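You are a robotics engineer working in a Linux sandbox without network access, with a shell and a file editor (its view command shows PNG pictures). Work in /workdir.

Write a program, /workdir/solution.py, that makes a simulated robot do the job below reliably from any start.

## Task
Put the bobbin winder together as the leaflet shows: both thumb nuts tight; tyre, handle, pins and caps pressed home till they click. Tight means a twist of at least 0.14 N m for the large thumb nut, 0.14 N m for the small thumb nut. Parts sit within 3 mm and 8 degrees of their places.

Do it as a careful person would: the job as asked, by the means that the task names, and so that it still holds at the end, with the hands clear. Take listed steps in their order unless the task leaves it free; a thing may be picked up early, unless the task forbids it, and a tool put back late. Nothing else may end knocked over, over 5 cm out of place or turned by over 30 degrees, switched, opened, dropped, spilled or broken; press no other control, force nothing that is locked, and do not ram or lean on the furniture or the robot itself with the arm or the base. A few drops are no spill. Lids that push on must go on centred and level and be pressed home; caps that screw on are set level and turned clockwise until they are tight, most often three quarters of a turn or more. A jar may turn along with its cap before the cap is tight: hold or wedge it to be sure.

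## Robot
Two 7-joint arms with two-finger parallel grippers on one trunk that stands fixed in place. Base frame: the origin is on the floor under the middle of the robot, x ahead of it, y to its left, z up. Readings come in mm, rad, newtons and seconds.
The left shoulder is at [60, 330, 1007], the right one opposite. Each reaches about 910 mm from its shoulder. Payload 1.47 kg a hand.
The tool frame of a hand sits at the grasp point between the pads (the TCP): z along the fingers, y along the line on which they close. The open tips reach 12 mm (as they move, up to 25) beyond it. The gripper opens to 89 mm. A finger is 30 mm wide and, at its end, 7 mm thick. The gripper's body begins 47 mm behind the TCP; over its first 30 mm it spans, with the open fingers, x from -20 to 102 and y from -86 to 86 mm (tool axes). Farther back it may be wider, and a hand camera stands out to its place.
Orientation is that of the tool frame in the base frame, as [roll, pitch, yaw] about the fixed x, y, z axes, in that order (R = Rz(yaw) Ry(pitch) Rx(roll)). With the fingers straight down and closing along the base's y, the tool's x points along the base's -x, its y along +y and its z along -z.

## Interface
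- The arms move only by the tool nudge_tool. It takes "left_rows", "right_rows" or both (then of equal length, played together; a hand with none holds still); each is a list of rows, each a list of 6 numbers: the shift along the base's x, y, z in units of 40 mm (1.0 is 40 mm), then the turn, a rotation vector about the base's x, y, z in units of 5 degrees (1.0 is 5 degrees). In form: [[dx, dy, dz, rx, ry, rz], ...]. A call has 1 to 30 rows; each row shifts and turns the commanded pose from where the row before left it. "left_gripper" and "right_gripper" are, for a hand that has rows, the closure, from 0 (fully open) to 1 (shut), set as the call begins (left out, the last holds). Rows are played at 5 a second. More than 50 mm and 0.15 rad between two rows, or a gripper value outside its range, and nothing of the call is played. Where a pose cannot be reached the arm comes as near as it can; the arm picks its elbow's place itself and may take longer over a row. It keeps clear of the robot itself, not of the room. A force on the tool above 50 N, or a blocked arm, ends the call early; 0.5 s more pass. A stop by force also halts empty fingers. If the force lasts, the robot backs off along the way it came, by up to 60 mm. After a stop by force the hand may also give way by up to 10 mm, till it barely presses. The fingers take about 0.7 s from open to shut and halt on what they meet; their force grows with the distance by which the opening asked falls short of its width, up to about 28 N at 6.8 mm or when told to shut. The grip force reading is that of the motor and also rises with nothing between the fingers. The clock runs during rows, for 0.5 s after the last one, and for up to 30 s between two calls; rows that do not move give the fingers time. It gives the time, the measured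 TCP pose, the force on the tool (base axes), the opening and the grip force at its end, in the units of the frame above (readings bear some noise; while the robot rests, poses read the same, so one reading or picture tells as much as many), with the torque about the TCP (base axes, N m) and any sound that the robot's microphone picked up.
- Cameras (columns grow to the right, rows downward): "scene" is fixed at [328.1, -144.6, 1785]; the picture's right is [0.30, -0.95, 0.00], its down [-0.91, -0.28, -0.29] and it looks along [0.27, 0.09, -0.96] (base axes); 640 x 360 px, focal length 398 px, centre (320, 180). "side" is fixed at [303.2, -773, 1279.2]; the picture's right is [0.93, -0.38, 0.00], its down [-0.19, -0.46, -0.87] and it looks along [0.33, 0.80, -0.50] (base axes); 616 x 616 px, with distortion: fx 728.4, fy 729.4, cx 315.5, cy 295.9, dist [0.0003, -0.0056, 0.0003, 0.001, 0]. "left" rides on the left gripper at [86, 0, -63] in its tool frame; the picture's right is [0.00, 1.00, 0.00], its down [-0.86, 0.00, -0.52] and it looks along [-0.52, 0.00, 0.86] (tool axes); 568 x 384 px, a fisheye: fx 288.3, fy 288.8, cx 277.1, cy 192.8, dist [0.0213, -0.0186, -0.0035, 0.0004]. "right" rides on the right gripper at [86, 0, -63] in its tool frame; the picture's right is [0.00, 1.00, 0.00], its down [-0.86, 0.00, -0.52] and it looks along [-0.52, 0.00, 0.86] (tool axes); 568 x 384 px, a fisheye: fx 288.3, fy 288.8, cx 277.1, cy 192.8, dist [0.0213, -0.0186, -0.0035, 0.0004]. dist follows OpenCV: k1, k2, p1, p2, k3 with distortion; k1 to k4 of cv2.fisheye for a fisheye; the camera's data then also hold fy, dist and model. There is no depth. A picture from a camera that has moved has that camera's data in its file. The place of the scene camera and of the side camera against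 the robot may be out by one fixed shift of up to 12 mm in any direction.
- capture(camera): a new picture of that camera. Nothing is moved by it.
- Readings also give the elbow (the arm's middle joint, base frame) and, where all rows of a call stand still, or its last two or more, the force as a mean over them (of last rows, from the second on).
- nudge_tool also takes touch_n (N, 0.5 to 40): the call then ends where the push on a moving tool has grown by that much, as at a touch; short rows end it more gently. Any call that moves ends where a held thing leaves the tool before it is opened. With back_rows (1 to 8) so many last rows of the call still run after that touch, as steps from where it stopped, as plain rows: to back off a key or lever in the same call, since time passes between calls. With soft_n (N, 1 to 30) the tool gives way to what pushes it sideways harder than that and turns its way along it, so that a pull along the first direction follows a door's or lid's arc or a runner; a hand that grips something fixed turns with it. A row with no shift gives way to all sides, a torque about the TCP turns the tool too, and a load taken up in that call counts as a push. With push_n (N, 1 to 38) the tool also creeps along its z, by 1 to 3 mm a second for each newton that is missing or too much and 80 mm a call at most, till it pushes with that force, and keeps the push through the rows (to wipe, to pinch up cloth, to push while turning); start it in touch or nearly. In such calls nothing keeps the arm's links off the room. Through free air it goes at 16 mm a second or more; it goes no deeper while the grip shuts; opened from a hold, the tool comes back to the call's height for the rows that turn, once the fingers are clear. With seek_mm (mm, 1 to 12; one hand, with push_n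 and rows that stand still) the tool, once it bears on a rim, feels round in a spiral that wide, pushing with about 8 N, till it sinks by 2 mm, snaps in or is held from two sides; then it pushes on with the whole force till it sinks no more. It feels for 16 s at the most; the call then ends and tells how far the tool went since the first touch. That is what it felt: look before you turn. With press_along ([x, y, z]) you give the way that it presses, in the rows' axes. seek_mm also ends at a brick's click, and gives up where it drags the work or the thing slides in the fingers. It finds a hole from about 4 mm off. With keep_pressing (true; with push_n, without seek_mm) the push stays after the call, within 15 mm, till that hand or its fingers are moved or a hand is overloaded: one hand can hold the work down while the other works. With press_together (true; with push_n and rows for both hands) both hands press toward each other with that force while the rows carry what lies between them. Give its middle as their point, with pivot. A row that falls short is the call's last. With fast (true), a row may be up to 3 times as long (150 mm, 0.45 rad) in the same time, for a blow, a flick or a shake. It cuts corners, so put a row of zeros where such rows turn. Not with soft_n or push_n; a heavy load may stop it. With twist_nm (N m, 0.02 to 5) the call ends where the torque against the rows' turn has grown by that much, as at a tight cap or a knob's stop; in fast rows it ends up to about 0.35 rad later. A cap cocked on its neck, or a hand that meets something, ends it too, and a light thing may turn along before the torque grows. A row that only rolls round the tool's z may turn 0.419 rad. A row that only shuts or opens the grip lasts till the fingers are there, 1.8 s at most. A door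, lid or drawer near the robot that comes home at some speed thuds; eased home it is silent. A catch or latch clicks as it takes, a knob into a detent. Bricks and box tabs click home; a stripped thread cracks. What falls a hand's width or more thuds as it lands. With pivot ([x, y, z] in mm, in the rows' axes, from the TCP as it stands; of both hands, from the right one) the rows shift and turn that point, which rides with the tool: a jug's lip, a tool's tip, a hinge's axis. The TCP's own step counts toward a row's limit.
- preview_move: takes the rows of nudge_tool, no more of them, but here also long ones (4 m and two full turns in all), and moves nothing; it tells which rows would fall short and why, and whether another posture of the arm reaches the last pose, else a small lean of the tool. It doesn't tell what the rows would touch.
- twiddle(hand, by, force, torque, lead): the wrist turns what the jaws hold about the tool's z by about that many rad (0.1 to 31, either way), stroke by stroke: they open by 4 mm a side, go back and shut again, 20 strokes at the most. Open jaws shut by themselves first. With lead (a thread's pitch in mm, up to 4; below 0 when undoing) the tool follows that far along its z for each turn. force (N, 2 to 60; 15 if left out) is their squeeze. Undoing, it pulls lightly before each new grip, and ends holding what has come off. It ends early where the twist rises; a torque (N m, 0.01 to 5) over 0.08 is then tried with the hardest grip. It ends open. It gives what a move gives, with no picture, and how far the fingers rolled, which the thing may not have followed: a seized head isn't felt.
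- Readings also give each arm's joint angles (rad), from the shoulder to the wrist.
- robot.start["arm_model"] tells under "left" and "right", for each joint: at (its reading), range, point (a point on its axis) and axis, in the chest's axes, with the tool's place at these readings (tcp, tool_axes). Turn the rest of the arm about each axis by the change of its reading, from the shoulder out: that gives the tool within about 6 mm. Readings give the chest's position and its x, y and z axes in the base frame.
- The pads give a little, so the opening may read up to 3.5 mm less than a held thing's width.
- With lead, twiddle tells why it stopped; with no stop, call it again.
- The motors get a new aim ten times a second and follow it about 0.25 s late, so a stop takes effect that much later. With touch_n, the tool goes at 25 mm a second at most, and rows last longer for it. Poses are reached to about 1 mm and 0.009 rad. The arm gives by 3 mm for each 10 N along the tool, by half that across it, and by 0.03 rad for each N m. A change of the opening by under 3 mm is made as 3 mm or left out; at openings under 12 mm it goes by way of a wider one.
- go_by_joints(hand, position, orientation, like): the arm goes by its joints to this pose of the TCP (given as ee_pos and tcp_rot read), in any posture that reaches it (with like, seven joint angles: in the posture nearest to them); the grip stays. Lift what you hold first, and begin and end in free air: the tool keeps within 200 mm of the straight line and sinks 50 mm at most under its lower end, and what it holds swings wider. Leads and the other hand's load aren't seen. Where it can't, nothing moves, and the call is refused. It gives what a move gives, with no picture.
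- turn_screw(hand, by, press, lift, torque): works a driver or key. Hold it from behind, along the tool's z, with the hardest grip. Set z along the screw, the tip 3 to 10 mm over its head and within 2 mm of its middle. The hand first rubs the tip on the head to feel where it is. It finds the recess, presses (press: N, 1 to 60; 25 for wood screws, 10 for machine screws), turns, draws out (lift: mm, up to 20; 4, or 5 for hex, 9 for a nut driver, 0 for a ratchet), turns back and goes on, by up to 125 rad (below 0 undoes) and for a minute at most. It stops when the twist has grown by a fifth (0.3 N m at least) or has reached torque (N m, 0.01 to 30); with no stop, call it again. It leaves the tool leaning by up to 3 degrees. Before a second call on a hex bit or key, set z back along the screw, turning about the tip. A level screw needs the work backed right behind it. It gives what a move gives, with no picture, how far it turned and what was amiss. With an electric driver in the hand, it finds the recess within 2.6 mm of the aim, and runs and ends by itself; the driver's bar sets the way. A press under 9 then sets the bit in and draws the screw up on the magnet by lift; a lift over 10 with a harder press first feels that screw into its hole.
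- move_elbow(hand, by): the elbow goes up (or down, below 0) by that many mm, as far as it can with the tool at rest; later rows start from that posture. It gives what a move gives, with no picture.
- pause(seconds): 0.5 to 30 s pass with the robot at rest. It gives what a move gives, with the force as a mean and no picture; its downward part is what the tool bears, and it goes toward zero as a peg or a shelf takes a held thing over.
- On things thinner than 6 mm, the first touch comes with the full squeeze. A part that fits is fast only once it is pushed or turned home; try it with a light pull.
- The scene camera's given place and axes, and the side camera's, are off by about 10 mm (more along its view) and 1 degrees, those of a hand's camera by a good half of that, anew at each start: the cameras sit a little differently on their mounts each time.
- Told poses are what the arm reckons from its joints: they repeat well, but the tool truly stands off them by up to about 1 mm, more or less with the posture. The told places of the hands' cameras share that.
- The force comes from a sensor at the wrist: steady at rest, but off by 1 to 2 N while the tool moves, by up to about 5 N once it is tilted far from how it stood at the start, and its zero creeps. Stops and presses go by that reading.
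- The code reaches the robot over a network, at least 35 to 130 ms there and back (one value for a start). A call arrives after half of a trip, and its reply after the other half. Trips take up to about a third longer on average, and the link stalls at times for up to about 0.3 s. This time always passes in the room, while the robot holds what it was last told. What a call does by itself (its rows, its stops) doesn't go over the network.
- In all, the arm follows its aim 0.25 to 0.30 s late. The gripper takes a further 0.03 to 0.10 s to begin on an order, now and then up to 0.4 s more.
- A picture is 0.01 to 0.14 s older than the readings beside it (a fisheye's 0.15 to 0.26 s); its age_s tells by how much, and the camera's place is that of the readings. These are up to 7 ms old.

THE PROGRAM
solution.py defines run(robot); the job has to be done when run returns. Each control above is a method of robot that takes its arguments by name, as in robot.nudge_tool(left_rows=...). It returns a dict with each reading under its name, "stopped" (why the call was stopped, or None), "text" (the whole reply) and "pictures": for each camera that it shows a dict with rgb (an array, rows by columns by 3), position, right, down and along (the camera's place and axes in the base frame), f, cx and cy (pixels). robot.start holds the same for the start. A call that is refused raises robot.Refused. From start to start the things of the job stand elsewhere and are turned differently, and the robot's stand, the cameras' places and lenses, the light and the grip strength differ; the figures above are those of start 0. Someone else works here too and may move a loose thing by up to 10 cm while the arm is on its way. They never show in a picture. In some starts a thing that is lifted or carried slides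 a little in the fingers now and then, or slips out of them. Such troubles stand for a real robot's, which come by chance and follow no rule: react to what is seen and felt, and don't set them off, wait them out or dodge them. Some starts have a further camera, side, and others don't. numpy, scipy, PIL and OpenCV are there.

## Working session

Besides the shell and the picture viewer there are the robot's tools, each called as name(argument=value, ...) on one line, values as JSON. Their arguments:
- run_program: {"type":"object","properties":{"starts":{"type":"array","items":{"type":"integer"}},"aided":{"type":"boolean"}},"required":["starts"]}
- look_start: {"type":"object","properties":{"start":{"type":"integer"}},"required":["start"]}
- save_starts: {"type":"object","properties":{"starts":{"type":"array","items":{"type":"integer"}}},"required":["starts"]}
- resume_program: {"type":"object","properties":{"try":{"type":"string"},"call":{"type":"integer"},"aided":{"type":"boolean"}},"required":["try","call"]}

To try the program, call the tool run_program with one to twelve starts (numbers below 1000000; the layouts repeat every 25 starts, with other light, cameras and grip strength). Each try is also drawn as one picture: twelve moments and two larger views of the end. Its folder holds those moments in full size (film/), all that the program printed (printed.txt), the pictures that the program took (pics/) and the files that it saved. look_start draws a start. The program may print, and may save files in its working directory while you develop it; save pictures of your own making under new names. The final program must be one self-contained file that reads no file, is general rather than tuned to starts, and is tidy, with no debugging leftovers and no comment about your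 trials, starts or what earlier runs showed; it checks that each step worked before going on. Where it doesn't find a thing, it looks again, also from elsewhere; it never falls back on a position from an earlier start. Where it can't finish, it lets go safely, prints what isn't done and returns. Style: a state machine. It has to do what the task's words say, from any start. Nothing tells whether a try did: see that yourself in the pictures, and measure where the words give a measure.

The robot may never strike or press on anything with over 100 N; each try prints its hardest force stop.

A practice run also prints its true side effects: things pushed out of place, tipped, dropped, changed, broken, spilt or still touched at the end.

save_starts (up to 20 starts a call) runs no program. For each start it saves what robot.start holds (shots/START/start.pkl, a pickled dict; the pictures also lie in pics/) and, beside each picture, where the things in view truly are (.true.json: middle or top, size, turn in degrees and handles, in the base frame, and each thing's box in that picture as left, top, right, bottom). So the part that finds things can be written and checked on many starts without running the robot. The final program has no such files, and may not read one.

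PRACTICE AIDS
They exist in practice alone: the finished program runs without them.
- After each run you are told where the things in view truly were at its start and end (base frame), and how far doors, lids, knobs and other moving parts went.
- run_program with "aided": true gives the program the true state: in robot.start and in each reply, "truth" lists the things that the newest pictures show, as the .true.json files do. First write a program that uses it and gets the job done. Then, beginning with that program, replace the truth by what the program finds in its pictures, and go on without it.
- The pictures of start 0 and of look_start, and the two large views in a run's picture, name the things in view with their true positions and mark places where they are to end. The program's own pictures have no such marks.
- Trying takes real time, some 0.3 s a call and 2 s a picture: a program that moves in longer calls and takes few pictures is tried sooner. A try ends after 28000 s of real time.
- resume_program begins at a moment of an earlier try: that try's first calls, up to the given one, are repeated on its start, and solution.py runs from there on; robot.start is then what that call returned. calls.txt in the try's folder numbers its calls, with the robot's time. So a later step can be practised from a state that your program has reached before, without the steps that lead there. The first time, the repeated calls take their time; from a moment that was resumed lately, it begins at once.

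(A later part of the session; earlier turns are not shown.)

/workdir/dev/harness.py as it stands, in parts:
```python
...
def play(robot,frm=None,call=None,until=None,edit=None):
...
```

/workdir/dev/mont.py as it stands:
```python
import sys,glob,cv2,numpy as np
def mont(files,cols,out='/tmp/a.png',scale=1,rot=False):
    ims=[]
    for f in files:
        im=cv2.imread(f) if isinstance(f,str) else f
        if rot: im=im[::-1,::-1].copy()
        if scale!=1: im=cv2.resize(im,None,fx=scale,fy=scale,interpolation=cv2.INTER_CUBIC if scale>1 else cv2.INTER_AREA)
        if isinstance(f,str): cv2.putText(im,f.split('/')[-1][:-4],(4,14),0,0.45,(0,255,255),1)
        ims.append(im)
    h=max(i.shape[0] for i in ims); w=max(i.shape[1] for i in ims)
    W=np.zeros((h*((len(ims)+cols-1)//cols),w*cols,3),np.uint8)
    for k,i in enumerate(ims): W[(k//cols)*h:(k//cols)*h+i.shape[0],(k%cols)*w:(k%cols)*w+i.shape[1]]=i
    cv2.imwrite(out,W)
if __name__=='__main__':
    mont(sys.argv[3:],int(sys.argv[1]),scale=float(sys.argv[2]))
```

run_program(starts=[12,13,14,15,16,17,18,19,20,21,22,23])

```text
start 12: the program ran to its end; ended at 2521 s after 1821 calls; force stops 1, the hardest at 74 N; side effects: none; picture: runs/045_start12/film.png
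truly, at the start (base frame, mm): brass spacer middle [612.0, -349.0, 745.0], turned 123.0 degrees; brass spacer middle [522.0, -122.0, 745.0], turned -19.0 degrees; bobbin spindle middle [530.0, 31.0, 761.0], turned 166.0 degrees; brass bobbin middle [534.0, -249.0, 746.0], turned -135.0 degrees; drive wheel middle [762.0, -235.0, 761.0], turned -90.0 degrees; tension disc middle [602.0, 280.0, 758.0], turned -90.0 degrees; tension disc middle [602.0, 340.0, 758.0], turned -90.0 degrees; tension spring middle [632.0, 99.0, 746.0], turned -52.0 degrees; felt pad middle [677.0, 295.0, 758.0], turned -90.0 degrees; cotton spool middle [772.0, 365.0, 769.0], turned -90.0 degrees; rubber tyre middle [671.0, -292.0, 752.0], turned 17.0 degrees; bobbin cap middle [672.0, -160.0, 755.0], turned -90.0 degrees; large thumb nut middle [869.0, -210.0, 747.0], turned 53.0 degrees; crank handle middle [732.0, -56.0, 754.0], turned 136.0 degrees; small thumb nut middle [650.0, 539.0, 746.0], turned -40.0 degrees; spool pin middle [526.0, 284.0, 748.0], turned -164.0 degrees
truly, at the end (base frame, mm): brass spacer middle [737.0, 90.0, 761.0], turned 139.0 degrees; brass spacer middle [737.0, 29.0, 761.0], turned 77.0 degrees; bobbin spindle middle [737.0, 90.0, 787.0], turned 173.0 degrees; brass bobbin middle [534.0, -249.0, 746.0], turned -135.0 degrees; drive wheel middle [737.0, 30.0, 779.0], turned -31.0 degrees; tension disc middle [705.0, 148.0, 773.0], turned -141.0 degrees; tension disc middle [705.0, 148.0, 768.0], turned 5.0 degrees; tension spring middle [706.0, 147.0, 782.0], turned -90.0 degrees; felt pad middle [677.0, 295.0, 758.0], turned -90.0 degrees; cotton spool middle [772.0, 365.0, 769.0], turned -90.0 degrees; rubber tyre middle [737.0, 90.0, 773.0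], turned 31.0 degrees; bobbin cap middle [672.0, -160.0, 755.0], turned -90.0 degrees; large thumb nut middle [737.0, 30.0, 798.0], turned 84.0 degrees; crank handle middle [765.0, 13.0, 796.0], turned -36.0 degrees; small thumb nut middle [705.0, 148.0, 794.0], turned -151.0 degrees; spool pin middle [846.0, 87.0, 748.0], turned -102.0 degrees
Fitted: spacer
Fitted: spacer
Fitted: bobbin spindle
Fitted: rubber tyre
Fitted: drive wheel
Fitted: large thumb nut
Fitted: crank handle
Fitted: tension disc
Fitted: tension disc
Fitted: tension spring
Fitted: small thumb nut
Setback in FIT: the left arm finds no free way
Setback in INSPECT: the left arm was stopped on its way: stopped (left hand): the force on the tool passed its limit at 74 N (the readings are from after the stop); the commanded pose is now the measured one
Setback in PLAN: there is no way to grip the spool pin
Setback in PLAN: there is no way to grip the spool pin
Setback in PLAN: there is no way to grip the spool pin
Setback in PLAN: there is no way to grip the spool pin
Setback in PLAN: there is no way to grip the spool pin
Setback in PLAN: there is no way to grip the spool pin
Setback in PLAN: there is no way to grip the spool pin
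Setback in PLAN: there is no way to grip the spool pin
Setback in PLAN: there is no way to grip the spool pin
Setback in PLAN: there is no way to grip the spool pin
Setback in PLAN: there is no way to grip the spool pin
Setback in PICK: the fingers did not get hold of the spool pin
Setback in PLAN: there is no way to grip the spool pin
Not done: the spool pin is not fitted; the thread guide is not fitted; the felt pad is not fitted; the brass bobbin is not fitted; the cotton spool is not fitted; the bobbin cap is not fitted; the spool cap is not fitted.

start 13: the program ran to its end; ended at 1872 s after 1327 calls; force stops 0; side effects: none; picture: runs/045_start13/film.png
truly, at the start (base frame, mm): brass spacer middle [627.0, 17.0, 745.0], turned -110.0 degrees; brass spacer middle [516.0, -281.0, 745.0], turned -26.0 degrees; bobbin spindle middle [845.0, -24.0, 761.0], turned 13.0 degrees; brass bobbin middle [578.0, -401.0, 746.0], turned -142.0 degrees; drive wheel middle [686.0, -434.0, 753.0], turned 145.0 degrees; tension disc middle [602.0, 230.0, 758.0], turned -90.0 degrees; tension disc middle [602.0, 290.0, 758.0], turned -90.0 degrees; tension spring middle [637.0, 119.0, 746.0], turned 46.0 degrees; felt pad middle [677.0, 245.0, 758.0], turned -90.0 degrees; cotton spool middle [772.0, 315.0, 769.0], turned -90.0 degrees; rubber tyre middle [560.0, -197.0, 750.0], turned 70.0 degrees; bobbin cap middle [672.0, -210.0, 755.0], turned -90.0 degrees; large thumb nut middle [525.0, 34.0, 747.0], turned 109.0 degrees; crank handle middle [716.0, -178.0, 757.0], turned 28.0 degrees; small thumb nut middle [577.0, 119.0, 746.0], turned -32.0 degrees; spool pin middle [714.0, 484.0, 748.0], turned 35.0 degrees
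truly, at the end (base frame, mm): brass spacer middle [736.0, -20.0, 761.0], turned -118.0 degrees; brass spacer middle [737.0, 41.0, 761.0], turned 18.0 degrees; bobbin spindle middle [736.0, 40.0, 787.0], turned 20.0 degrees; brass bobbin middle [737.0, 40.0, 793.0], turned -105.0 degrees; drive wheel middle [737.0, -20.0, 779.0], turned -91.0 degrees; tension disc middle [704.0, 98.0, 773.0], turned -9.0 degrees; tension disc middle [704.0, 98.0, 768.0], turned -61.0 degrees; tension spring middle [705.0, 98.0, 782.0], turned 68.0 degrees; felt pad middle [767.0, 132.0, 780.0], turned -97.0 degrees; cotton spool middle [766.0, 132.0, 803.0], turned -113.0 degrees; rubber tyre middle [736.0, 40.0, 773.0], turned 107.0 degrees; bobbin cap middle [736.0, 40.0, 808.0], turned -98.0 degrees; large thumb nut middle [737.0, -20.0, 798.0], turned 96.0 degrees; crank handle middle [736.0, -53.0, 796.0], turned -105.0 degrees; small thumb nut middle [705.0, 98.0, 794.0], turned -82.0 degrees; spool pin middle [766.0, 132.0, 795.0], turned 90.0 degrees
Fitted: spacer
Fitted: spacer
Fitted: bobbin spindle
Fitted: rubber tyre
Fitted: drive wheel
Fitted: large thumb nut
Fitted: crank handle
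Fitted: tension disc
Fitted: tension disc
Fitted: tension spring
Fitted: small thumb nut
Fitted: spool pin
Fitted: thread guide
Fitted: felt pad
Fitted: brass bobbin
Fitted: cotton spool
Fitted: bobbin cap
Fitted: spool cap
The bobbin winder is put together.

start 14: the program ran to its end; ended at 1931 s after 1388 calls; force stops 0; side effects: none; picture: runs/045_start14/film.png
truly, at the start (base frame, mm): brass spacer middle [908.0, -211.0, 745.0], turned -179.0 degrees; brass spacer middle [544.0, -145.0, 745.0], turned 66.0 degrees; bobbin spindle middle [632.0, 27.0, 761.0], turned 63.0 degrees; brass bobbin middle [734.0, -73.0, 754.0], turned 125.0 degrees; drive wheel middle [668.0, -333.0, 758.0], turned -152.0 degrees; tension disc middle [602.0, 280.0, 758.0], turned -90.0 degrees; tension disc middle [602.0, 340.0, 758.0], turned -90.0 degrees; tension spring middle [584.0, 169.0, 746.0], turned -78.0 degrees; felt pad middle [677.0, 295.0, 758.0], turned -90.0 degrees; cotton spool middle [772.0, 365.0, 769.0], turned -90.0 degrees; rubber tyre middle [800.0, -72.0, 752.0], turned 134.0 degrees; bobbin cap middle [672.0, -160.0, 755.0], turned -90.0 degrees; large thumb nut middle [535.0, -216.0, 747.0], turned 129.0 degrees; crank handle middle [613.0, -200.0, 757.0], turned 103.0 degrees; small thumb nut middle [633.0, 194.0, 746.0], turned 7.0 degrees; spool pin middle [778.0, 250.0, 751.0], turned -36.0 degrees
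truly, at the end (base frame, mm): brass spacer middle [736.0, 91.0, 761.0], turned -170.0 degrees; brass spacer middle [736.0, 31.0, 761.0], turned 51.0 degrees; bobbin spindle middle [737.0, 91.0, 787.0], turned 62.0 degrees; brass bobbin middle [737.0, 91.0, 793.0], turned 133.0 degrees; drive wheel middle [737.0, 30.0, 779.0], turned -91.0 degrees; tension disc middle [705.0, 148.0, 773.0], turned -30.0 degrees; tension disc middle [704.0, 148.0, 768.0], turned 165.0 degrees; tension spring middle [705.0, 147.0, 782.0], turned -94.0 degrees; felt pad middle [766.0, 182.0, 780.0], turned -116.0 degrees; cotton spool middle [767.0, 182.0, 803.0], turned -105.0 degrees; rubber tyre middle [737.0, 91.0, 773.0], turned 155.0 degrees; bobbin cap middle [737.0, 91.0, 808.0], turned -81.0 degrees; large thumb nut middle [737.0, 30.0, 798.0], turned 163.0 degrees; crank handle middle [736.0, -3.0, 796.0], turned -97.0 degrees; small thumb nut middle [705.0, 148.0, 794.0], turned -18.0 degrees; spool pin middle [766.0, 182.0, 795.0], turned -180.0 degrees
Fitted: spacer
Fitted: spacer
Fitted: bobbin spindle
Fitted: rubber tyre
Fitted: drive wheel
Fitted: large thumb nut
Fitted: crank handle
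Fitted: tension disc
Fitted: tension disc
Fitted: tension spring
Fitted: small thumb nut
Fitted: spool pin
Fitted: thread guide
Fitted: felt pad
Fitted: brass bobbin
Fitted: cotton spool
Fitted: bobbin cap
Fitted: spool cap
The bobbin winder is put together.

start 15: the program ran to its end; ended at 1908 s after 1323 calls; force stops 0; side effects: none; picture: runs/045_start15/film.png
truly, at the start (base frame, mm): brass spacer middle [530.0, 205.0, 745.0], turned 25.0 degrees; brass spacer middle [747.0, -253.0, 753.0], turned -6.0 degrees; bobbin spindle middle [572.0, 178.0, 761.0], turned 177.0 degrees; brass bobbin middle [643.0, -106.0, 754.0], turned -171.0 degrees; drive wheel middle [584.0, 12.0, 753.0], turned 85.0 degrees; tension disc middle [602.0, 280.0, 758.0], turned -90.0 degrees; tension disc middle [602.0, 340.0, 758.0], turned -90.0 degrees; tension spring middle [713.0, 249.0, 754.0], turned -43.0 degrees; felt pad middle [677.0, 295.0, 758.0], turned -90.0 degrees; cotton spool middle [772.0, 365.0, 769.0], turned -90.0 degrees; rubber tyre middle [791.0, -76.0, 752.0], turned -47.0 degrees; bobbin cap middle [669.0, -158.0, 755.0], turned -86.0 degrees; large thumb nut middle [807.0, -358.0, 747.0], turned 102.0 degrees; crank handle middle [614.0, 87.0, 748.0], turned 82.0 degrees; small thumb nut middle [714.0, 512.0, 746.0], turned -127.0 degrees; spool pin middle [787.0, 306.0, 756.0], turned 165.0 degrees
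truly, at the end (base frame, mm): brass spacer middle [737.0, 90.0, 761.0], turned 17.0 degrees; brass spacer middle [737.0, 30.0, 761.0], turned 17.0 degrees; bobbin spindle middle [737.0, 90.0, 787.0], turned 151.0 degrees; brass bobbin middle [737.0, 90.0, 793.0], turned 151.0 degrees; drive wheel middle [737.0, 30.0, 779.0], turned -92.0 degrees; tension disc middle [705.0, 148.0, 773.0], turned 120.0 degrees; tension disc middle [705.0, 148.0, 768.0], turned -22.0 degrees; tension spring middle [704.0, 147.0, 782.0], turned 1.0 degrees; felt pad middle [767.0, 182.0, 780.0], turned -104.0 degrees; cotton spool middle [766.0, 182.0, 803.0], turned -105.0 degrees; rubber tyre middle [737.0, 90.0, 773.0], turned -28.0 degrees; bobbin cap middle [737.0, 90.0, 808.0], turned -94.0 degrees; large thumb nut middle [737.0, 30.0, 797.0], turned 132.0 degrees; crank handle middle [736.0, -3.0, 796.0], turned -158.0 degrees; small thumb nut middle [705.0, 148.0, 794.0], turned 155.0 degrees; spool pin middle [767.0, 182.0, 795.0], turned 90.0 degrees
Fitted: spacer
Fitted: spacer
Fitted: bobbin spindle
Fitted: rubber tyre
Fitted: drive wheel
Fitted: large thumb nut
Fitted: crank handle
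Fitted: tension disc
Fitted: tension disc
Fitted: tension spring
Fitted: small thumb nut
Fitted: spool pin
Fitted: thread guide
Fitted: felt pad
Fitted: brass bobbin
Fitted: cotton spool
Fitted: bobbin cap
Fitted: spool cap
The bobbin winder is put together.

start 16: the program ran to its end; ended at 1996 s after 1419 calls; force stops 0; side effects: none; picture: runs/045_start16/film.png
truly, at the start (base frame, mm): brass spacer middle [736.0, -352.0, 745.0], turned -5.0 degrees; brass spacer middle [522.0, -142.0, 745.0], turned -55.0 degrees; bobbin spindle middle [594.0, -226.0, 769.0], turned 75.0 degrees; brass bobbin middle [554.0, 52.0, 746.0], turned 32.0 degrees; drive wheel middle [898.0, -237.0, 753.0], turned -10.0 degrees; tension disc middle [602.0, 280.0, 758.0], turned -90.0 degrees; tension disc middle [602.0, 340.0, 758.0], turned -90.0 degrees; tension spring middle [526.0, 312.0, 746.0], turned 57.0 degrees; felt pad middle [677.0, 295.0, 758.0], turned -90.0 degrees; cotton spool middle [772.0, 365.0, 769.0], turned -90.0 degrees; rubber tyre middle [615.0, -27.0, 744.0], turned 130.0 degrees; bobbin cap middle [672.0, -160.0, 755.0], turned -90.0 degrees; large thumb nut middle [586.0, -275.0, 755.0], turned -70.0 degrees; crank handle middle [637.0, 75.0, 748.0], turned -85.0 degrees; small thumb nut middle [750.0, 251.0, 754.0], turned -110.0 degrees; spool pin middle [546.0, 459.0, 748.0], turned 172.0 degrees
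truly, at the end (base frame, mm): brass spacer middle [737.0, 90.0, 761.0], turned 11.0 degrees; brass spacer middle [737.0, 30.0, 761.0], turned 151.0 degrees; bobbin spindle middle [736.0, 90.0, 787.0], turned 98.0 degrees; brass bobbin middle [737.0, 91.0, 793.0], turned 32.0 degrees; drive wheel middle [737.0, 30.0, 779.0], turned -87.0 degrees; tension disc middle [705.0, 147.0, 773.0], turned -65.0 degrees; tension disc middle [705.0, 147.0, 768.0], turned -75.0 degrees; tension spring middle [705.0, 148.0, 782.0], turned 86.0 degrees; felt pad middle [766.0, 182.0, 780.0], turned -105.0 degrees; cotton spool middle [766.0, 183.0, 803.0], turned -128.0 degrees; rubber tyre middle [736.0, 90.0, 773.0], turned 156.0 degrees; bobbin cap middle [736.0, 90.0, 808.0], turned -82.0 degrees; large thumb nut middle [737.0, 30.0, 798.0], turned -44.0 degrees; crank handle middle [739.0, -3.0, 796.0], turned 156.0 degrees; small thumb nut middle [705.0, 148.0, 794.0], turned -84.0 degrees; spool pin middle [766.0, 182.0, 795.0], turned 150.0 degrees
Fitted: spacer
Setback in PICK: the spacer is no longer there
Fitted: spacer
Fitted: bobbin spindle
Fitted: rubber tyre
Fitted: drive wheel
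Fitted: large thumb nut
Fitted: crank handle
Fitted: tension disc
Fitted: tension disc
Fitted: tension spring
Fitted: small thumb nut
Fitted: spool pin
Fitted: thread guide
Fitted: felt pad
Fitted: brass bobbin
Fitted: cotton spool
Fitted: bobbin cap
Fitted: spool cap
The bobbin winder is put together.

start 17: the program ran to its end; ended at 2437 s after 1732 calls; force stops 0; side effects: none; picture: runs/045_start17/film.png
truly, at the start (base frame, mm): brass spacer middle [634.0, -131.0, 753.0], turned 158.0 degrees; brass spacer middle [854.0, -185.0, 745.0], turned 174.0 degrees; bobbin spindle middle [729.0, -279.0, 769.0], turned -18.0 degrees; brass bobbin middle [528.0, -175.0, 746.0], turned 131.0 degrees; drive wheel middle [702.0, -383.0, 758.0], turned -68.0 degrees; tension disc middle [602.0, 230.0, 758.0], turned -90.0 degrees; tension disc middle [602.0, 290.0, 758.0], turned -90.0 degrees; tension spring middle [528.0, 403.0, 746.0], turned 108.0 degrees; felt pad middle [677.0, 245.0, 758.0], turned -90.0 degrees; cotton spool middle [772.0, 315.0, 769.0], turned -90.0 degrees; rubber tyre middle [600.0, -349.0, 752.0], turned 147.0 degrees; bobbin cap middle [672.0, -210.0, 755.0], turned -90.0 degrees; large thumb nut middle [571.0, 13.0, 747.0], turned -91.0 degrees; crank handle middle [621.0, 85.0, 749.0], turned 129.0 degrees; small thumb nut middle [556.0, 373.0, 750.0], turned -89.0 degrees; spool pin middle [587.0, 447.0, 751.0], turned -59.0 degrees
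truly, at the end (base frame, mm): brass spacer middle [736.0, 40.0, 761.0], turned 173.0 degrees; brass spacer middle [736.0, -19.0, 761.0], turned -170.0 degrees; bobbin spindle middle [736.0, 41.0, 787.0], turned 111.0 degrees; brass bobbin middle [736.0, 40.0, 793.0], turned 160.0 degrees; drive wheel middle [736.0, -19.0, 779.0], turned -89.0 degrees; tension disc middle [704.0, 98.0, 768.0], turned 7.0 degrees; tension disc middle [704.0, 98.0, 773.0], turned -164.0 degrees; tension spring middle [705.0, 98.0, 782.0], turned 19.0 degrees; felt pad middle [767.0, 132.0, 780.0], turned -97.0 degrees; cotton spool middle [766.0, 132.0, 803.0], turned -112.0 degrees; rubber tyre middle [736.0, 41.0, 773.0], turned 74.0 degrees; bobbin cap middle [736.0, 41.0, 808.0], turned -165.0 degrees; large thumb nut middle [736.0, -20.0, 797.0], turned -96.0 degrees; crank handle middle [737.0, -52.0, 796.0], turned 175.0 degrees; small thumb nut middle [704.0, 98.0, 794.0], turned -110.0 degrees; spool pin middle [766.0, 132.0, 795.0], turned 74.0 degrees
Fitted: spacer
Fitted: spacer
Setback in PICK: the bobbin spindle is no longer there
Setback in PICK: the bobbin spindle slipped out of the fingers
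Fitted: bobbin spindle
Fitted: rubber tyre
Fitted: drive wheel
Fitted: large thumb nut
Fitted: crank handle
Fitted: tension disc
Fitted: tension disc
Setback in VERIFY: the tension spring does not seem to be all the way down
Fitted: tension spring
Fitted: small thumb nut
Fitted: spool pin
Fitted: thread guide
Fitted: felt pad
Fitted: brass bobbin
Fitted: cotton spool
Fitted: bobbin cap
Fitted: spool cap
The bobbin winder is put together.

start 18: the program ran to its end; ended at 2367 s after 1686 calls; force stops 0; side effects: winder pin on the floor; picture: runs/045_start18/film.png
truly, at the start (base frame, mm): brass spacer middle [638.0, 5.0, 745.0], turned -85.0 degrees; brass spacer middle [836.0, -40.0, 745.0], turned -99.0 degrees; bobbin spindle middle [536.0, -421.0, 761.0], turned 120.0 degrees; brass bobbin middle [586.0, -444.0, 746.0], turned 78.0 degrees; drive wheel middle [725.0, -385.0, 761.0], turned 51.0 degrees; tension disc middle [602.0, 180.0, 758.0], turned -90.0 degrees; tension disc middle [602.0, 240.0, 758.0], turned -90.0 degrees; tension spring middle [697.0, 448.0, 746.0], turned 6.0 degrees; felt pad middle [677.0, 195.0, 758.0], turned -90.0 degrees; cotton spool middle [772.0, 265.0, 769.0], turned -90.0 degrees; rubber tyre middle [514.0, -339.0, 744.0], turned 15.0 degrees; bobbin cap middle [672.0, -260.0, 755.0], turned -90.0 degrees; large thumb nut middle [534.0, -273.0, 747.0], turned -8.0 degrees; crank handle middle [556.0, -128.0, 748.0], turned 130.0 degrees; small thumb nut middle [586.0, -1.0, 746.0], turned -175.0 degrees; spool pin middle [532.0, 298.0, 748.0], turned 138.0 degrees
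truly, at the end (base frame, mm): brass spacer middle [737.0, -69.0, 761.0], turned -92.0 degrees; brass spacer middle [737.0, -9.0, 761.0], turned -131.0 degrees; bobbin spindle middle [736.0, -9.0, 787.0], turned 148.0 degrees; brass bobbin middle [586.0, -444.0, 746.0], turned 78.0 degrees; drive wheel middle [737.0, -69.0, 779.0], turned -91.0 degrees; tension disc middle [705.0, 48.0, 773.0], turned -107.0 degrees; tension disc middle [705.0, 48.0, 768.0], turned -113.0 degrees; tension spring middle [706.0, 47.0, 782.0], turned -25.0 degrees; felt pad middle [677.0, 195.0, 758.0], turned -90.0 degrees; cotton spool middle [772.0, 265.0, 769.0], turned -90.0 degrees; rubber tyre middle [736.0, -9.0, 773.0], turned 30.0 degrees; bobbin cap middle [672.0, -260.0, 755.0], turned -90.0 degrees; large thumb nut middle [737.0, -70.0, 798.0], turned 14.0 degrees; crank handle middle [736.0, -102.0, 796.0], turned 85.0 degrees; small thumb nut middle [705.0, 48.0, 794.0], turned -176.0 degrees; spool pin middle [264.0, 112.0, 8.0], turned 65.0 degrees
Fitted: spacer
Fitted: spacer
Fitted: bobbin spindle
Fitted: rubber tyre
Fitted: drive wheel
Fitted: large thumb nut
Fitted: crank handle
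Fitted: tension disc
Fitted: tension disc
Fitted: tension spring
Fitted: small thumb nut
Setback in FIT: the spool pin slipped out of the fingers
Setback in PICK: the fingers did not get hold of the spool pin
Not done: the spool pin is not fitted; the thread guide is not fitted; the felt pad is not fitted; the brass bobbin is not fitted; the cotton spool is not fitted; the bobbin cap is not fitted; the spool cap is not fitted.

start 19: the program ran to its end; ended at 2414 s after 1759 calls; force stops 0; side effects: none; picture: runs/045_start19/film.png
truly, at the start (base frame, mm): brass spacer middle [635.0, 85.0, 745.0], turned -103.0 degrees; brass spacer middle [586.0, -53.0, 745.0], turned -169.0 degrees; bobbin spindle middle [590.0, 41.0, 761.0], turned 151.0 degrees; brass bobbin middle [621.0, -124.0, 746.0], turned -108.0 degrees; drive wheel middle [718.0, -392.0, 761.0], turned 43.0 degrees; tension disc middle [597.0, 187.0, 758.0], turned -91.0 degrees; tension disc middle [597.0, 247.0, 758.0], turned -91.0 degrees; tension spring middle [831.0, 78.0, 746.0], turned -21.0 degrees; felt pad middle [672.0, 201.0, 758.0], turned -91.0 degrees; cotton spool middle [768.0, 270.0, 769.0], turned -91.0 degrees; rubber tyre middle [618.0, -391.0, 752.0], turned 104.0 degrees; bobbin cap middle [672.0, -260.0, 755.0], turned -90.0 degrees; large thumb nut middle [537.0, -79.0, 747.0], turned -52.0 degrees; crank handle middle [586.0, -302.0, 757.0], turned 163.0 degrees; small thumb nut middle [520.0, 107.0, 746.0], turned -166.0 degrees; spool pin middle [689.0, 370.0, 756.0], turned -171.0 degrees
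truly, at the end (base frame, mm): brass spacer middle [736.0, -69.0, 761.0], turned -123.0 degrees; brass spacer middle [736.0, -9.0, 761.0], turned 176.0 degrees; bobbin spindle middle [736.0, -9.0, 787.0], turned 140.0 degrees; brass bobbin middle [737.0, -9.0, 793.0], turned -101.0 degrees; drive wheel middle [736.0, -69.0, 779.0], turned -92.0 degrees; tension disc middle [705.0, 48.0, 773.0], turned 31.0 degrees; tension disc middle [705.0, 48.0, 768.0], turned -15.0 degrees; tension spring middle [705.0, 50.0, 782.0], turned -28.0 degrees; felt pad middle [767.0, 83.0, 780.0], turned -98.0 degrees; cotton spool middle [767.0, 82.0, 803.0], turned -113.0 degrees; rubber tyre middle [736.0, -9.0, 773.0], turned 133.0 degrees; bobbin cap middle [736.0, -9.0, 808.0], turned -76.0 degrees; large thumb nut middle [736.0, -70.0, 798.0], turned -42.0 degrees; crank handle middle [735.0, -102.0, 796.0], turned -90.0 degrees; small thumb nut middle [705.0, 48.0, 794.0], turned -180.0 degrees; spool pin middle [767.0, 82.0, 795.0], turned 60.0 degrees
Setback in PICK: the spacer slipped out of the fingers
Fitted: spacer
Fitted: spacer
Fitted: bobbin spindle
Fitted: rubber tyre
Fitted: drive wheel
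Fitted: large thumb nut
Fitted: crank handle
Fitted: tension disc
Fitted: tension disc
Fitted: tension spring
Fitted: small thumb nut
Setback in FIT: the spool pin slipped out of the fingers
Setback in PICK: the spool pin slipped out of the fingers
Fitted: spool pin
Fitted: thread guide
Fitted: felt pad
Fitted: brass bobbin
Fitted: cotton spool
Fitted: bobbin cap
Fitted: spool cap
The bobbin winder is put together.

start 20: the program ran to its end; ended at 2515 s after 1762 calls; force stops 0; side effects: none; picture: runs/045_start20/film.png
truly, at the start (base frame, mm): brass spacer middle [601.0, -75.0, 745.0], turned -67.0 degrees; brass spacer middle [633.0, 16.0, 745.0], turned -153.0 degrees; bobbin spindle middle [570.0, -459.0, 761.0], turned 60.0 degrees; brass bobbin middle [598.0, -411.0, 754.0], turned -105.0 degrees; drive wheel middle [768.0, -343.0, 761.0], turned -90.0 degrees; tension disc middle [602.0, 180.0, 758.0], turned -90.0 degrees; tension disc middle [602.0, 240.0, 758.0], turned -90.0 degrees; tension spring middle [536.0, -48.0, 746.0], turned -117.0 degrees; felt pad middle [677.0, 195.0, 758.0], turned -90.0 degrees; cotton spool middle [772.0, 265.0, 769.0], turned -90.0 degrees; rubber tyre middle [755.0, -511.0, 744.0], turned -116.0 degrees; bobbin cap middle [677.0, -269.0, 755.0], turned -90.0 degrees; large thumb nut middle [634.0, -312.0, 755.0], turned 123.0 degrees; crank handle middle [509.0, -330.0, 748.0], turned 169.0 degrees; small thumb nut middle [703.0, 151.0, 754.0], turned 129.0 degrees; spool pin middle [852.0, 240.0, 748.0], turned 148.0 degrees
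truly, at the end (base frame, mm): brass spacer middle [737.0, -9.0, 761.0], turned -74.0 degrees; brass spacer middle [737.0, -69.0, 761.0], turned -167.0 degrees; bobbin spindle middle [736.0, -9.0, 787.0], turned 107.0 degrees; brass bobbin middle [598.0, -411.0, 754.0], turned -105.0 degrees; drive wheel middle [737.0, -69.0, 779.0], turned -90.0 degrees; tension disc middle [705.0, 48.0, 773.0], turned -98.0 degrees; tension disc middle [705.0, 48.0, 768.0], turned 175.0 degrees; tension spring middle [705.0, 48.0, 782.0], turned -125.0 degrees; felt pad middle [677.0, 195.0, 758.0], turned -90.0 degrees; cotton spool middle [772.0, 265.0, 769.0], turned -90.0 degrees; rubber tyre middle [736.0, -9.0, 773.0], turned -100.0 degrees; bobbin cap middle [677.0, -269.0, 755.0], turned -90.0 degrees; large thumb nut middle [737.0, -70.0, 798.0], turned 153.0 degrees; crank handle middle [736.0, -102.0, 796.0], turned -90.0 degrees; small thumb nut middle [705.0, 48.0, 794.0], turned 7.0 degrees; spool pin middle [767.0, 80.0, 796.0], turned 90.0 degrees
Fitted: spacer
Fitted: spacer
Fitted: bobbin spindle
Fitted: rubber tyre
Fitted: drive wheel
Fitted: large thumb nut
Fitted: crank handle
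Fitted: tension disc
Fitted: tension disc
Fitted: tension spring
Fitted: small thumb nut
Fitted: spool pin
Setback in PLAN: there is no way to grip the thread guide
Setback in PLAN: there is no way to grip the thread guide
Setback in PLAN: there is no way to grip the thread guide
Setback in PLAN: there is no way to grip the thread guide
Setback in PLAN: there is no way to grip the thread guide
Setback in PLAN: there is no way to grip the thread guide
Setback in PLAN: there is no way to grip the thread guide
Setback in PLAN: there is no way to grip the thread guide
Setback in PLAN: there is no way to grip the thread guide
Setback in PLAN: there is no way to grip the thread guide
Setback in PLAN: there is no way to grip the thread guide
Setback in PLAN: there is no way to grip the thread guide
Setback in PLAN: there is no way to grip the thread guide
Setback in PLAN: there is no way to grip the thread guide
Setback in PLAN: there is no way to grip the thread guide
Not done: the thread guide is not fitted; the felt pad is not fitted; the brass bobbin is not fitted; the cotton spool is not fitted; the bobbin cap is not fitted; the spool cap is not fitted.

start 21: the program ran to its end; ended at 2046 s after 1432 calls; force stops 0; side effects: none; picture: runs/045_start21/film.png
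truly, at the start (base frame, mm): brass spacer middle [648.0, -29.0, 745.0], turned 114.0 degrees; brass spacer middle [623.0, -108.0, 753.0], turned -75.0 degrees; bobbin spindle middle [565.0, -10.0, 761.0], turned -18.0 degrees; brass bobbin middle [807.0, -332.0, 746.0], turned -83.0 degrees; drive wheel middle [864.0, -201.0, 757.0], turned 140.0 degrees; tension disc middle [615.0, 265.0, 758.0], turned -83.0 degrees; tension disc middle [607.0, 325.0, 758.0], turned -83.0 degrees; tension spring middle [632.0, 16.0, 746.0], turned -143.0 degrees; felt pad middle [687.0, 290.0, 758.0], turned -83.0 degrees; cotton spool middle [772.0, 371.0, 769.0], turned -83.0 degrees; rubber tyre middle [721.0, -116.0, 752.0], turned 83.0 degrees; bobbin cap middle [672.0, -160.0, 755.0], turned -90.0 degrees; large thumb nut middle [630.0, -348.0, 747.0], turned 161.0 degrees; crank handle middle [523.0, 115.0, 748.0], turned 68.0 degrees; small thumb nut middle [607.0, 104.0, 746.0], turned -168.0 degrees; spool pin middle [707.0, 239.0, 751.0], turned -44.0 degrees
truly, at the end (base frame, mm): brass spacer middle [737.0, 30.0, 761.0], turned 115.0 degrees; brass spacer middle [737.0, 91.0, 761.0], turned -66.0 degrees; bobbin spindle middle [736.0, 91.0, 787.0], turned -1.0 degrees; brass bobbin middle [736.0, 91.0, 793.0], turned -53.0 degrees; drive wheel middle [737.0, 30.0, 779.0], turned -89.0 degrees; tension disc middle [705.0, 148.0, 768.0], turned -146.0 degrees; tension disc middle [705.0, 148.0, 773.0], turned 120.0 degrees; tension spring middle [706.0, 148.0, 782.0], turned -90.0 degrees; felt pad middle [767.0, 182.0, 780.0], turned -98.0 degrees; cotton spool middle [766.0, 182.0, 803.0], turned -98.0 degrees; rubber tyre middle [736.0, 91.0, 773.0],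 turned 108.0 degrees; bobbin cap middle [736.0, 91.0, 809.0], turned -76.0 degrees; large thumb nut middle [737.0, 30.0, 798.0], turned -167.0 degrees; crank handle middle [738.0, -3.0, 796.0], turned -77.0 degrees; small thumb nut middle [705.0, 148.0, 794.0], turned -123.0 degrees; spool pin middle [766.0, 182.0, 795.0], turned 90.0 degrees
Fitted: spacer
Fitted: spacer
Fitted: bobbin spindle
Fitted: rubber tyre
Fitted: drive wheel
Fitted: large thumb nut
Fitted: crank handle
Fitted: tension disc
Fitted: tension disc
Fitted: tension spring
Fitted: small thumb nut
Fitted: spool pin
Fitted: thread guide
Fitted: felt pad
Fitted: brass bobbin
Fitted: cotton spool
Fitted: bobbin cap
Fitted: spool cap
Not done: the bobbin cap has not clicked.

start 22: the program ran to its end; ended at 2463 s after 1769 calls; force stops 0; side effects: none; picture: runs/045_start22/film.png
truly, at the start (base frame, mm): brass spacer middle [487.0, -329.0, 745.0], turned -117.0 degrees; brass spacer middle [587.0, -132.0, 745.0], turned 148.0 degrees; bobbin spindle middle [537.0, -139.0, 761.0], turned -155.0 degrees; brass bobbin middle [469.0, -475.0, 746.0], turned 156.0 degrees; drive wheel middle [678.0, -490.0, 757.0], turned 156.0 degrees; tension disc middle [552.0, 130.0, 758.0], turned -90.0 degrees; tension disc middle [552.0, 190.0, 758.0], turned -90.0 degrees; tension spring middle [574.0, -18.0, 746.0], turned 147.0 degrees; felt pad middle [627.0, 145.0, 758.0], turned -90.0 degrees; cotton spool middle [722.0, 215.0, 769.0], turned -90.0 degrees; rubber tyre middle [549.0, -490.0, 744.0], turned 175.0 degrees; bobbin cap middle [622.0, -310.0, 755.0], turned -90.0 degrees; large thumb nut middle [695.0, -207.0, 751.0], turned 163.0 degrees; crank handle middle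 [464.0, -268.0, 748.0], turned -155.0 degrees; small thumb nut middle [813.0, 225.0, 746.0], turned -12.0 degrees; spool pin middle [587.0, 373.0, 748.0], turned 173.0 degrees
truly, at the end (base frame, mm): brass spacer middle [687.0, -59.0, 761.0], turned -79.0 degrees; brass spacer middle [687.0, -119.0, 761.0], turned -153.0 degrees; bobbin spindle middle [686.0, -59.0, 787.0], turned 122.0 degrees; brass bobbin middle [469.0, -475.0, 746.0], turned 156.0 degrees; drive wheel middle [687.0, -119.0, 779.0], turned -89.0 degrees; tension disc middle [654.0, -1.0, 773.0], turned -143.0 degrees; tension disc middle [655.0, -2.0, 768.0], turned -17.0 degrees; tension spring middle [656.0, -2.0, 782.0], turned -108.0 degrees; felt pad middle [627.0, 145.0, 758.0], turned -90.0 degrees; cotton spool middle [761.0, 253.0, 761.0], turned 85.0 degrees; rubber tyre middle [686.0, -59.0, 773.0], turned 115.0 degrees; bobbin cap middle [622.0, -310.0, 755.0], turned -90.0 degrees; large thumb nut middle [687.0, -120.0, 798.0], turned -40.0 degrees; crank handle middle [687.0, -152.0, 796.0], turned -90.0 degrees; small thumb nut middle [655.0, -2.0, 794.0], turned -37.0 degrees; spool pin middle [717.0, 33.0, 795.0], turned 120.0 degrees
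Fitted: spacer
Fitted: spacer
Fitted: bobbin spindle
Fitted: rubber tyre
Fitted: drive wheel
Fitted: large thumb nut
Fitted: crank handle
Fitted: tension disc
Fitted: tension disc
Fitted: tension spring
Fitted: small thumb nut
Fitted: spool pin
Setback in PICK: the thread guide is no longer there
Setback in SET_DOWN: the thread guide slipped out of the fingers
Setback in PLAN: there is no way to grip the thread guide
Setback in PLAN: there is no way to grip the thread guide
Setback in PLAN: there is no way to grip the thread guide
Setback in PLAN: there is no way to grip the thread guide
Setback in PLAN: there is no way to grip the thread guide
Setback in PLAN: there is no way to grip the thread guide
Setback in PLAN: there is no way to grip the thread guide
Setback in PLAN: there is no way to grip the thread guide
Setback in PLAN: there is no way to grip the thread guide
Setback in PLAN: there is no way to grip the thread guide
Setback in PLAN: there is no way to grip the thread guide
Setback in PLAN: there is no way to grip the thread guide
Setback in PLAN: there is no way to grip the thread guide
Not done: the thread guide is not fitted; the felt pad is not fitted; the brass bobbin is not fitted; the cotton spool is not fitted; the bobbin cap is not fitted; the spool cap is not fitted.

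start 23: the program ran to its end; ended at 1945 s after 1422 calls; force stops 0; side effects: none; picture: runs/045_start23/film.png
truly, at the start (base frame, mm): brass spacer middle [628.0, -376.0, 745.0], turned -75.0 degrees; brass spacer middle [594.0, -125.0, 753.0], turned 14.0 degrees; bobbin spindle middle [542.0, -239.0, 761.0], turned -40.0 degrees; brass bobbin middle [617.0, 128.0, 746.0], turned 165.0 degrees; drive wheel middle [646.0, -294.0, 761.0], turned 14.0 degrees; tension disc middle [602.0, 280.0, 758.0], turned -90.0 degrees; tension disc middle [602.0, 340.0, 758.0], turned -90.0 degrees; tension spring middle [534.0, 303.0, 746.0], turned -106.0 degrees; felt pad middle [677.0, 295.0, 758.0], turned -90.0 degrees; cotton spool middle [772.0, 365.0, 769.0], turned -90.0 degrees; rubber tyre middle [571.0, 50.0, 744.0], turned -159.0 degrees; bobbin cap middle [672.0, -160.0, 755.0], turned -90.0 degrees; large thumb nut middle [518.0, -41.0, 747.0], turned -104.0 degrees; crank handle middle [832.0, 231.0, 749.0], turned 119.0 degrees; small thumb nut middle [567.0, 204.0, 746.0], turned 165.0 degrees; spool pin middle [531.0, 426.0, 748.0], turned 151.0 degrees
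truly, at the end (base frame, mm): brass spacer middle [737.0, 30.0, 761.0], turned -29.0 degrees; brass spacer middle [737.0, 91.0, 761.0], turned 83.0 degrees; bobbin spindle middle [737.0, 90.0, 787.0], turned -25.0 degrees; brass bobbin middle [737.0, 90.0, 793.0], turned 150.0 degrees; drive wheel middle [737.0, 31.0, 779.0], turned -91.0 degrees; tension disc middle [705.0, 148.0, 773.0], turned -91.0 degrees; tension disc middle [705.0, 148.0, 768.0], turned -108.0 degrees; tension spring middle [705.0, 148.0, 782.0], turned 172.0 degrees; felt pad middle [767.0, 182.0, 780.0], turned -105.0 degrees; cotton spool middle [766.0, 182.0, 803.0], turned -128.0 degrees; rubber tyre middle [737.0, 90.0, 773.0], turned -136.0 degrees; bobbin cap middle [737.0, 90.0, 808.0], turned -75.0 degrees; large thumb nut middle [737.0, 30.0, 798.0], turned -88.0 degrees; crank handle middle [736.0, -2.0, 796.0], turned 101.0 degrees; small thumb nut middle [705.0, 148.0, 794.0], turned 132.0 degrees; spool pin middle [766.0, 182.0, 795.0], turned 120.0 degrees
Setback in PICK: the fingers did not get hold of the spacer
Fitted: spacer
Fitted: spacer
Fitted: bobbin spindle
Fitted: rubber tyre
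Fitted: drive wheel
Fitted: large thumb nut
Fitted: crank handle
Fitted: tension disc
Fitted: tension disc
Fitted: tension spring
Fitted: small thumb nut
Fitted: spool pin
Fitted: thread guide
Fitted: felt pad
Fitted: brass bobbin
Fitted: cotton spool
Fitted: bobbin cap
Fitted: spool cap
The bobbin winder is put together.
```

```bash
cd /workdir; nproc; free -g | head -2; cp solution.py dev/built_045.py; cat > dev/lastp.py <<'E'
import sys,glob,cv2,numpy as np; sys.path.insert(0,'/workdir/dev')
from mont import mont
ims=[]
for a in sys.argv[2:]:
    d,*ks=a.split(':'); fs=sorted(glob.glob('/workdir/runs/%s/pics/*.png'%d),key=lambda s:int(s.split('/')[-1].split('_')[0]))
    for k in ks:
        k=int(k); f=fs[k] if k<0 else min(fs,key=lambda s:abs(int(s.split('/')[-1].split('_')[0])-k))
        im=cv2.imread(f)[::-1,::-1].copy(); cv2.putText(im,d+' '+f.split('/')[-1],(4,14),0,0.5,(0,255,255),1); ims.append(im)
mont(ims,int(sys.argv[1]))
E
python dev/lastp.py 2 045_start20:-2:-1 045_start22:-2:-1 045_start12:-2:-1
```

```text
2
               total        used        free      shared  buff/cache   available
Mem:               3           0           3           0           0           3
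```

View /tmp/a.png

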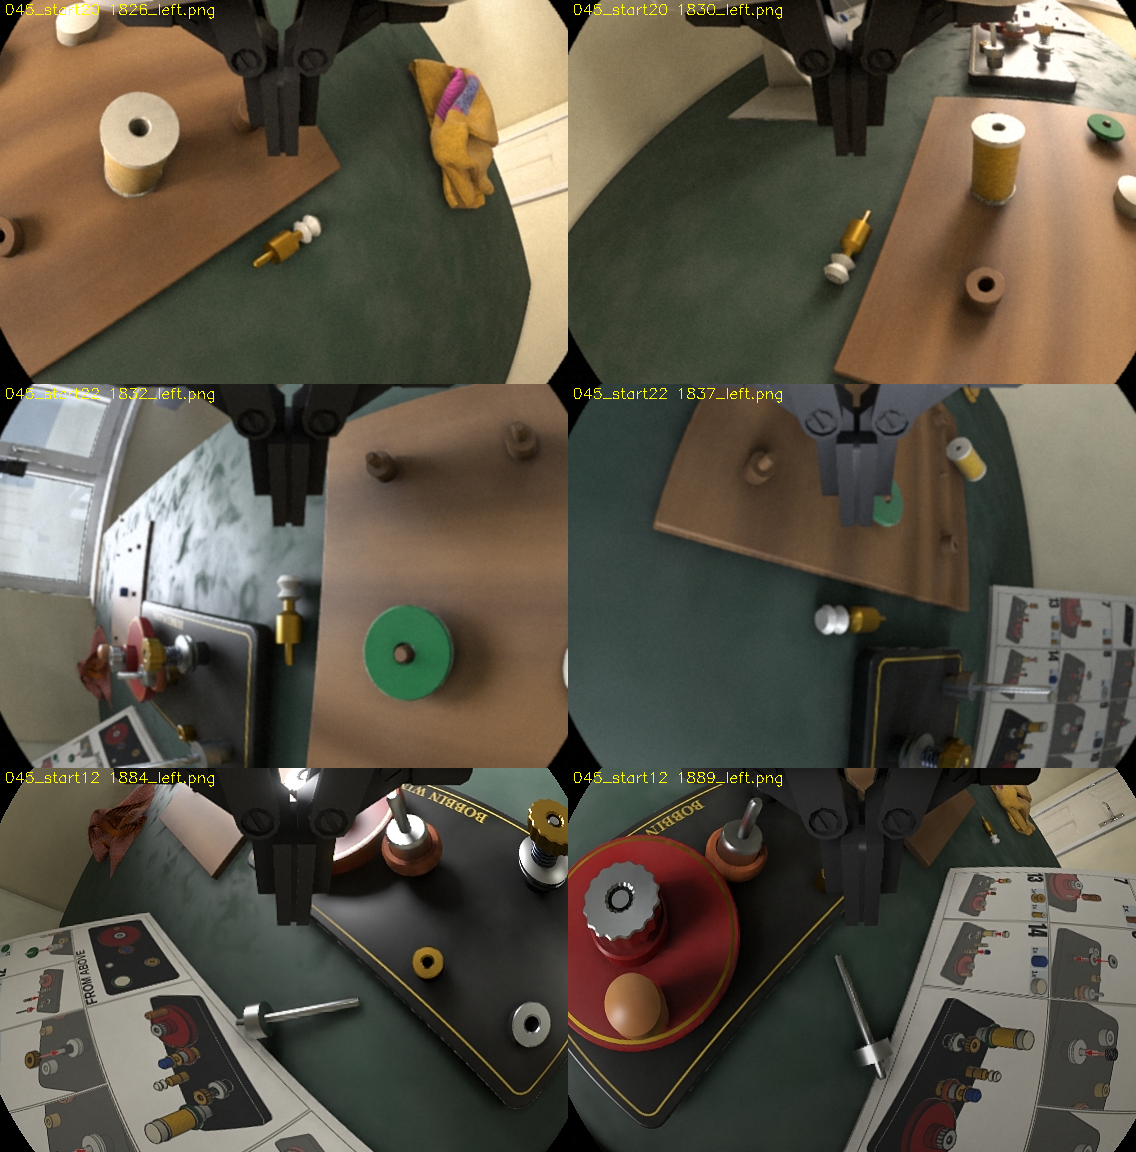

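```bash
cd /workdir && cat > dev/whole.py <<'E'
import sys; sys.path.insert(0,'/workdir/dev')
from harness import play
def run(robot): play(robot)
E
cp dev/whole.py solution.py
```

```text
(no output)
```

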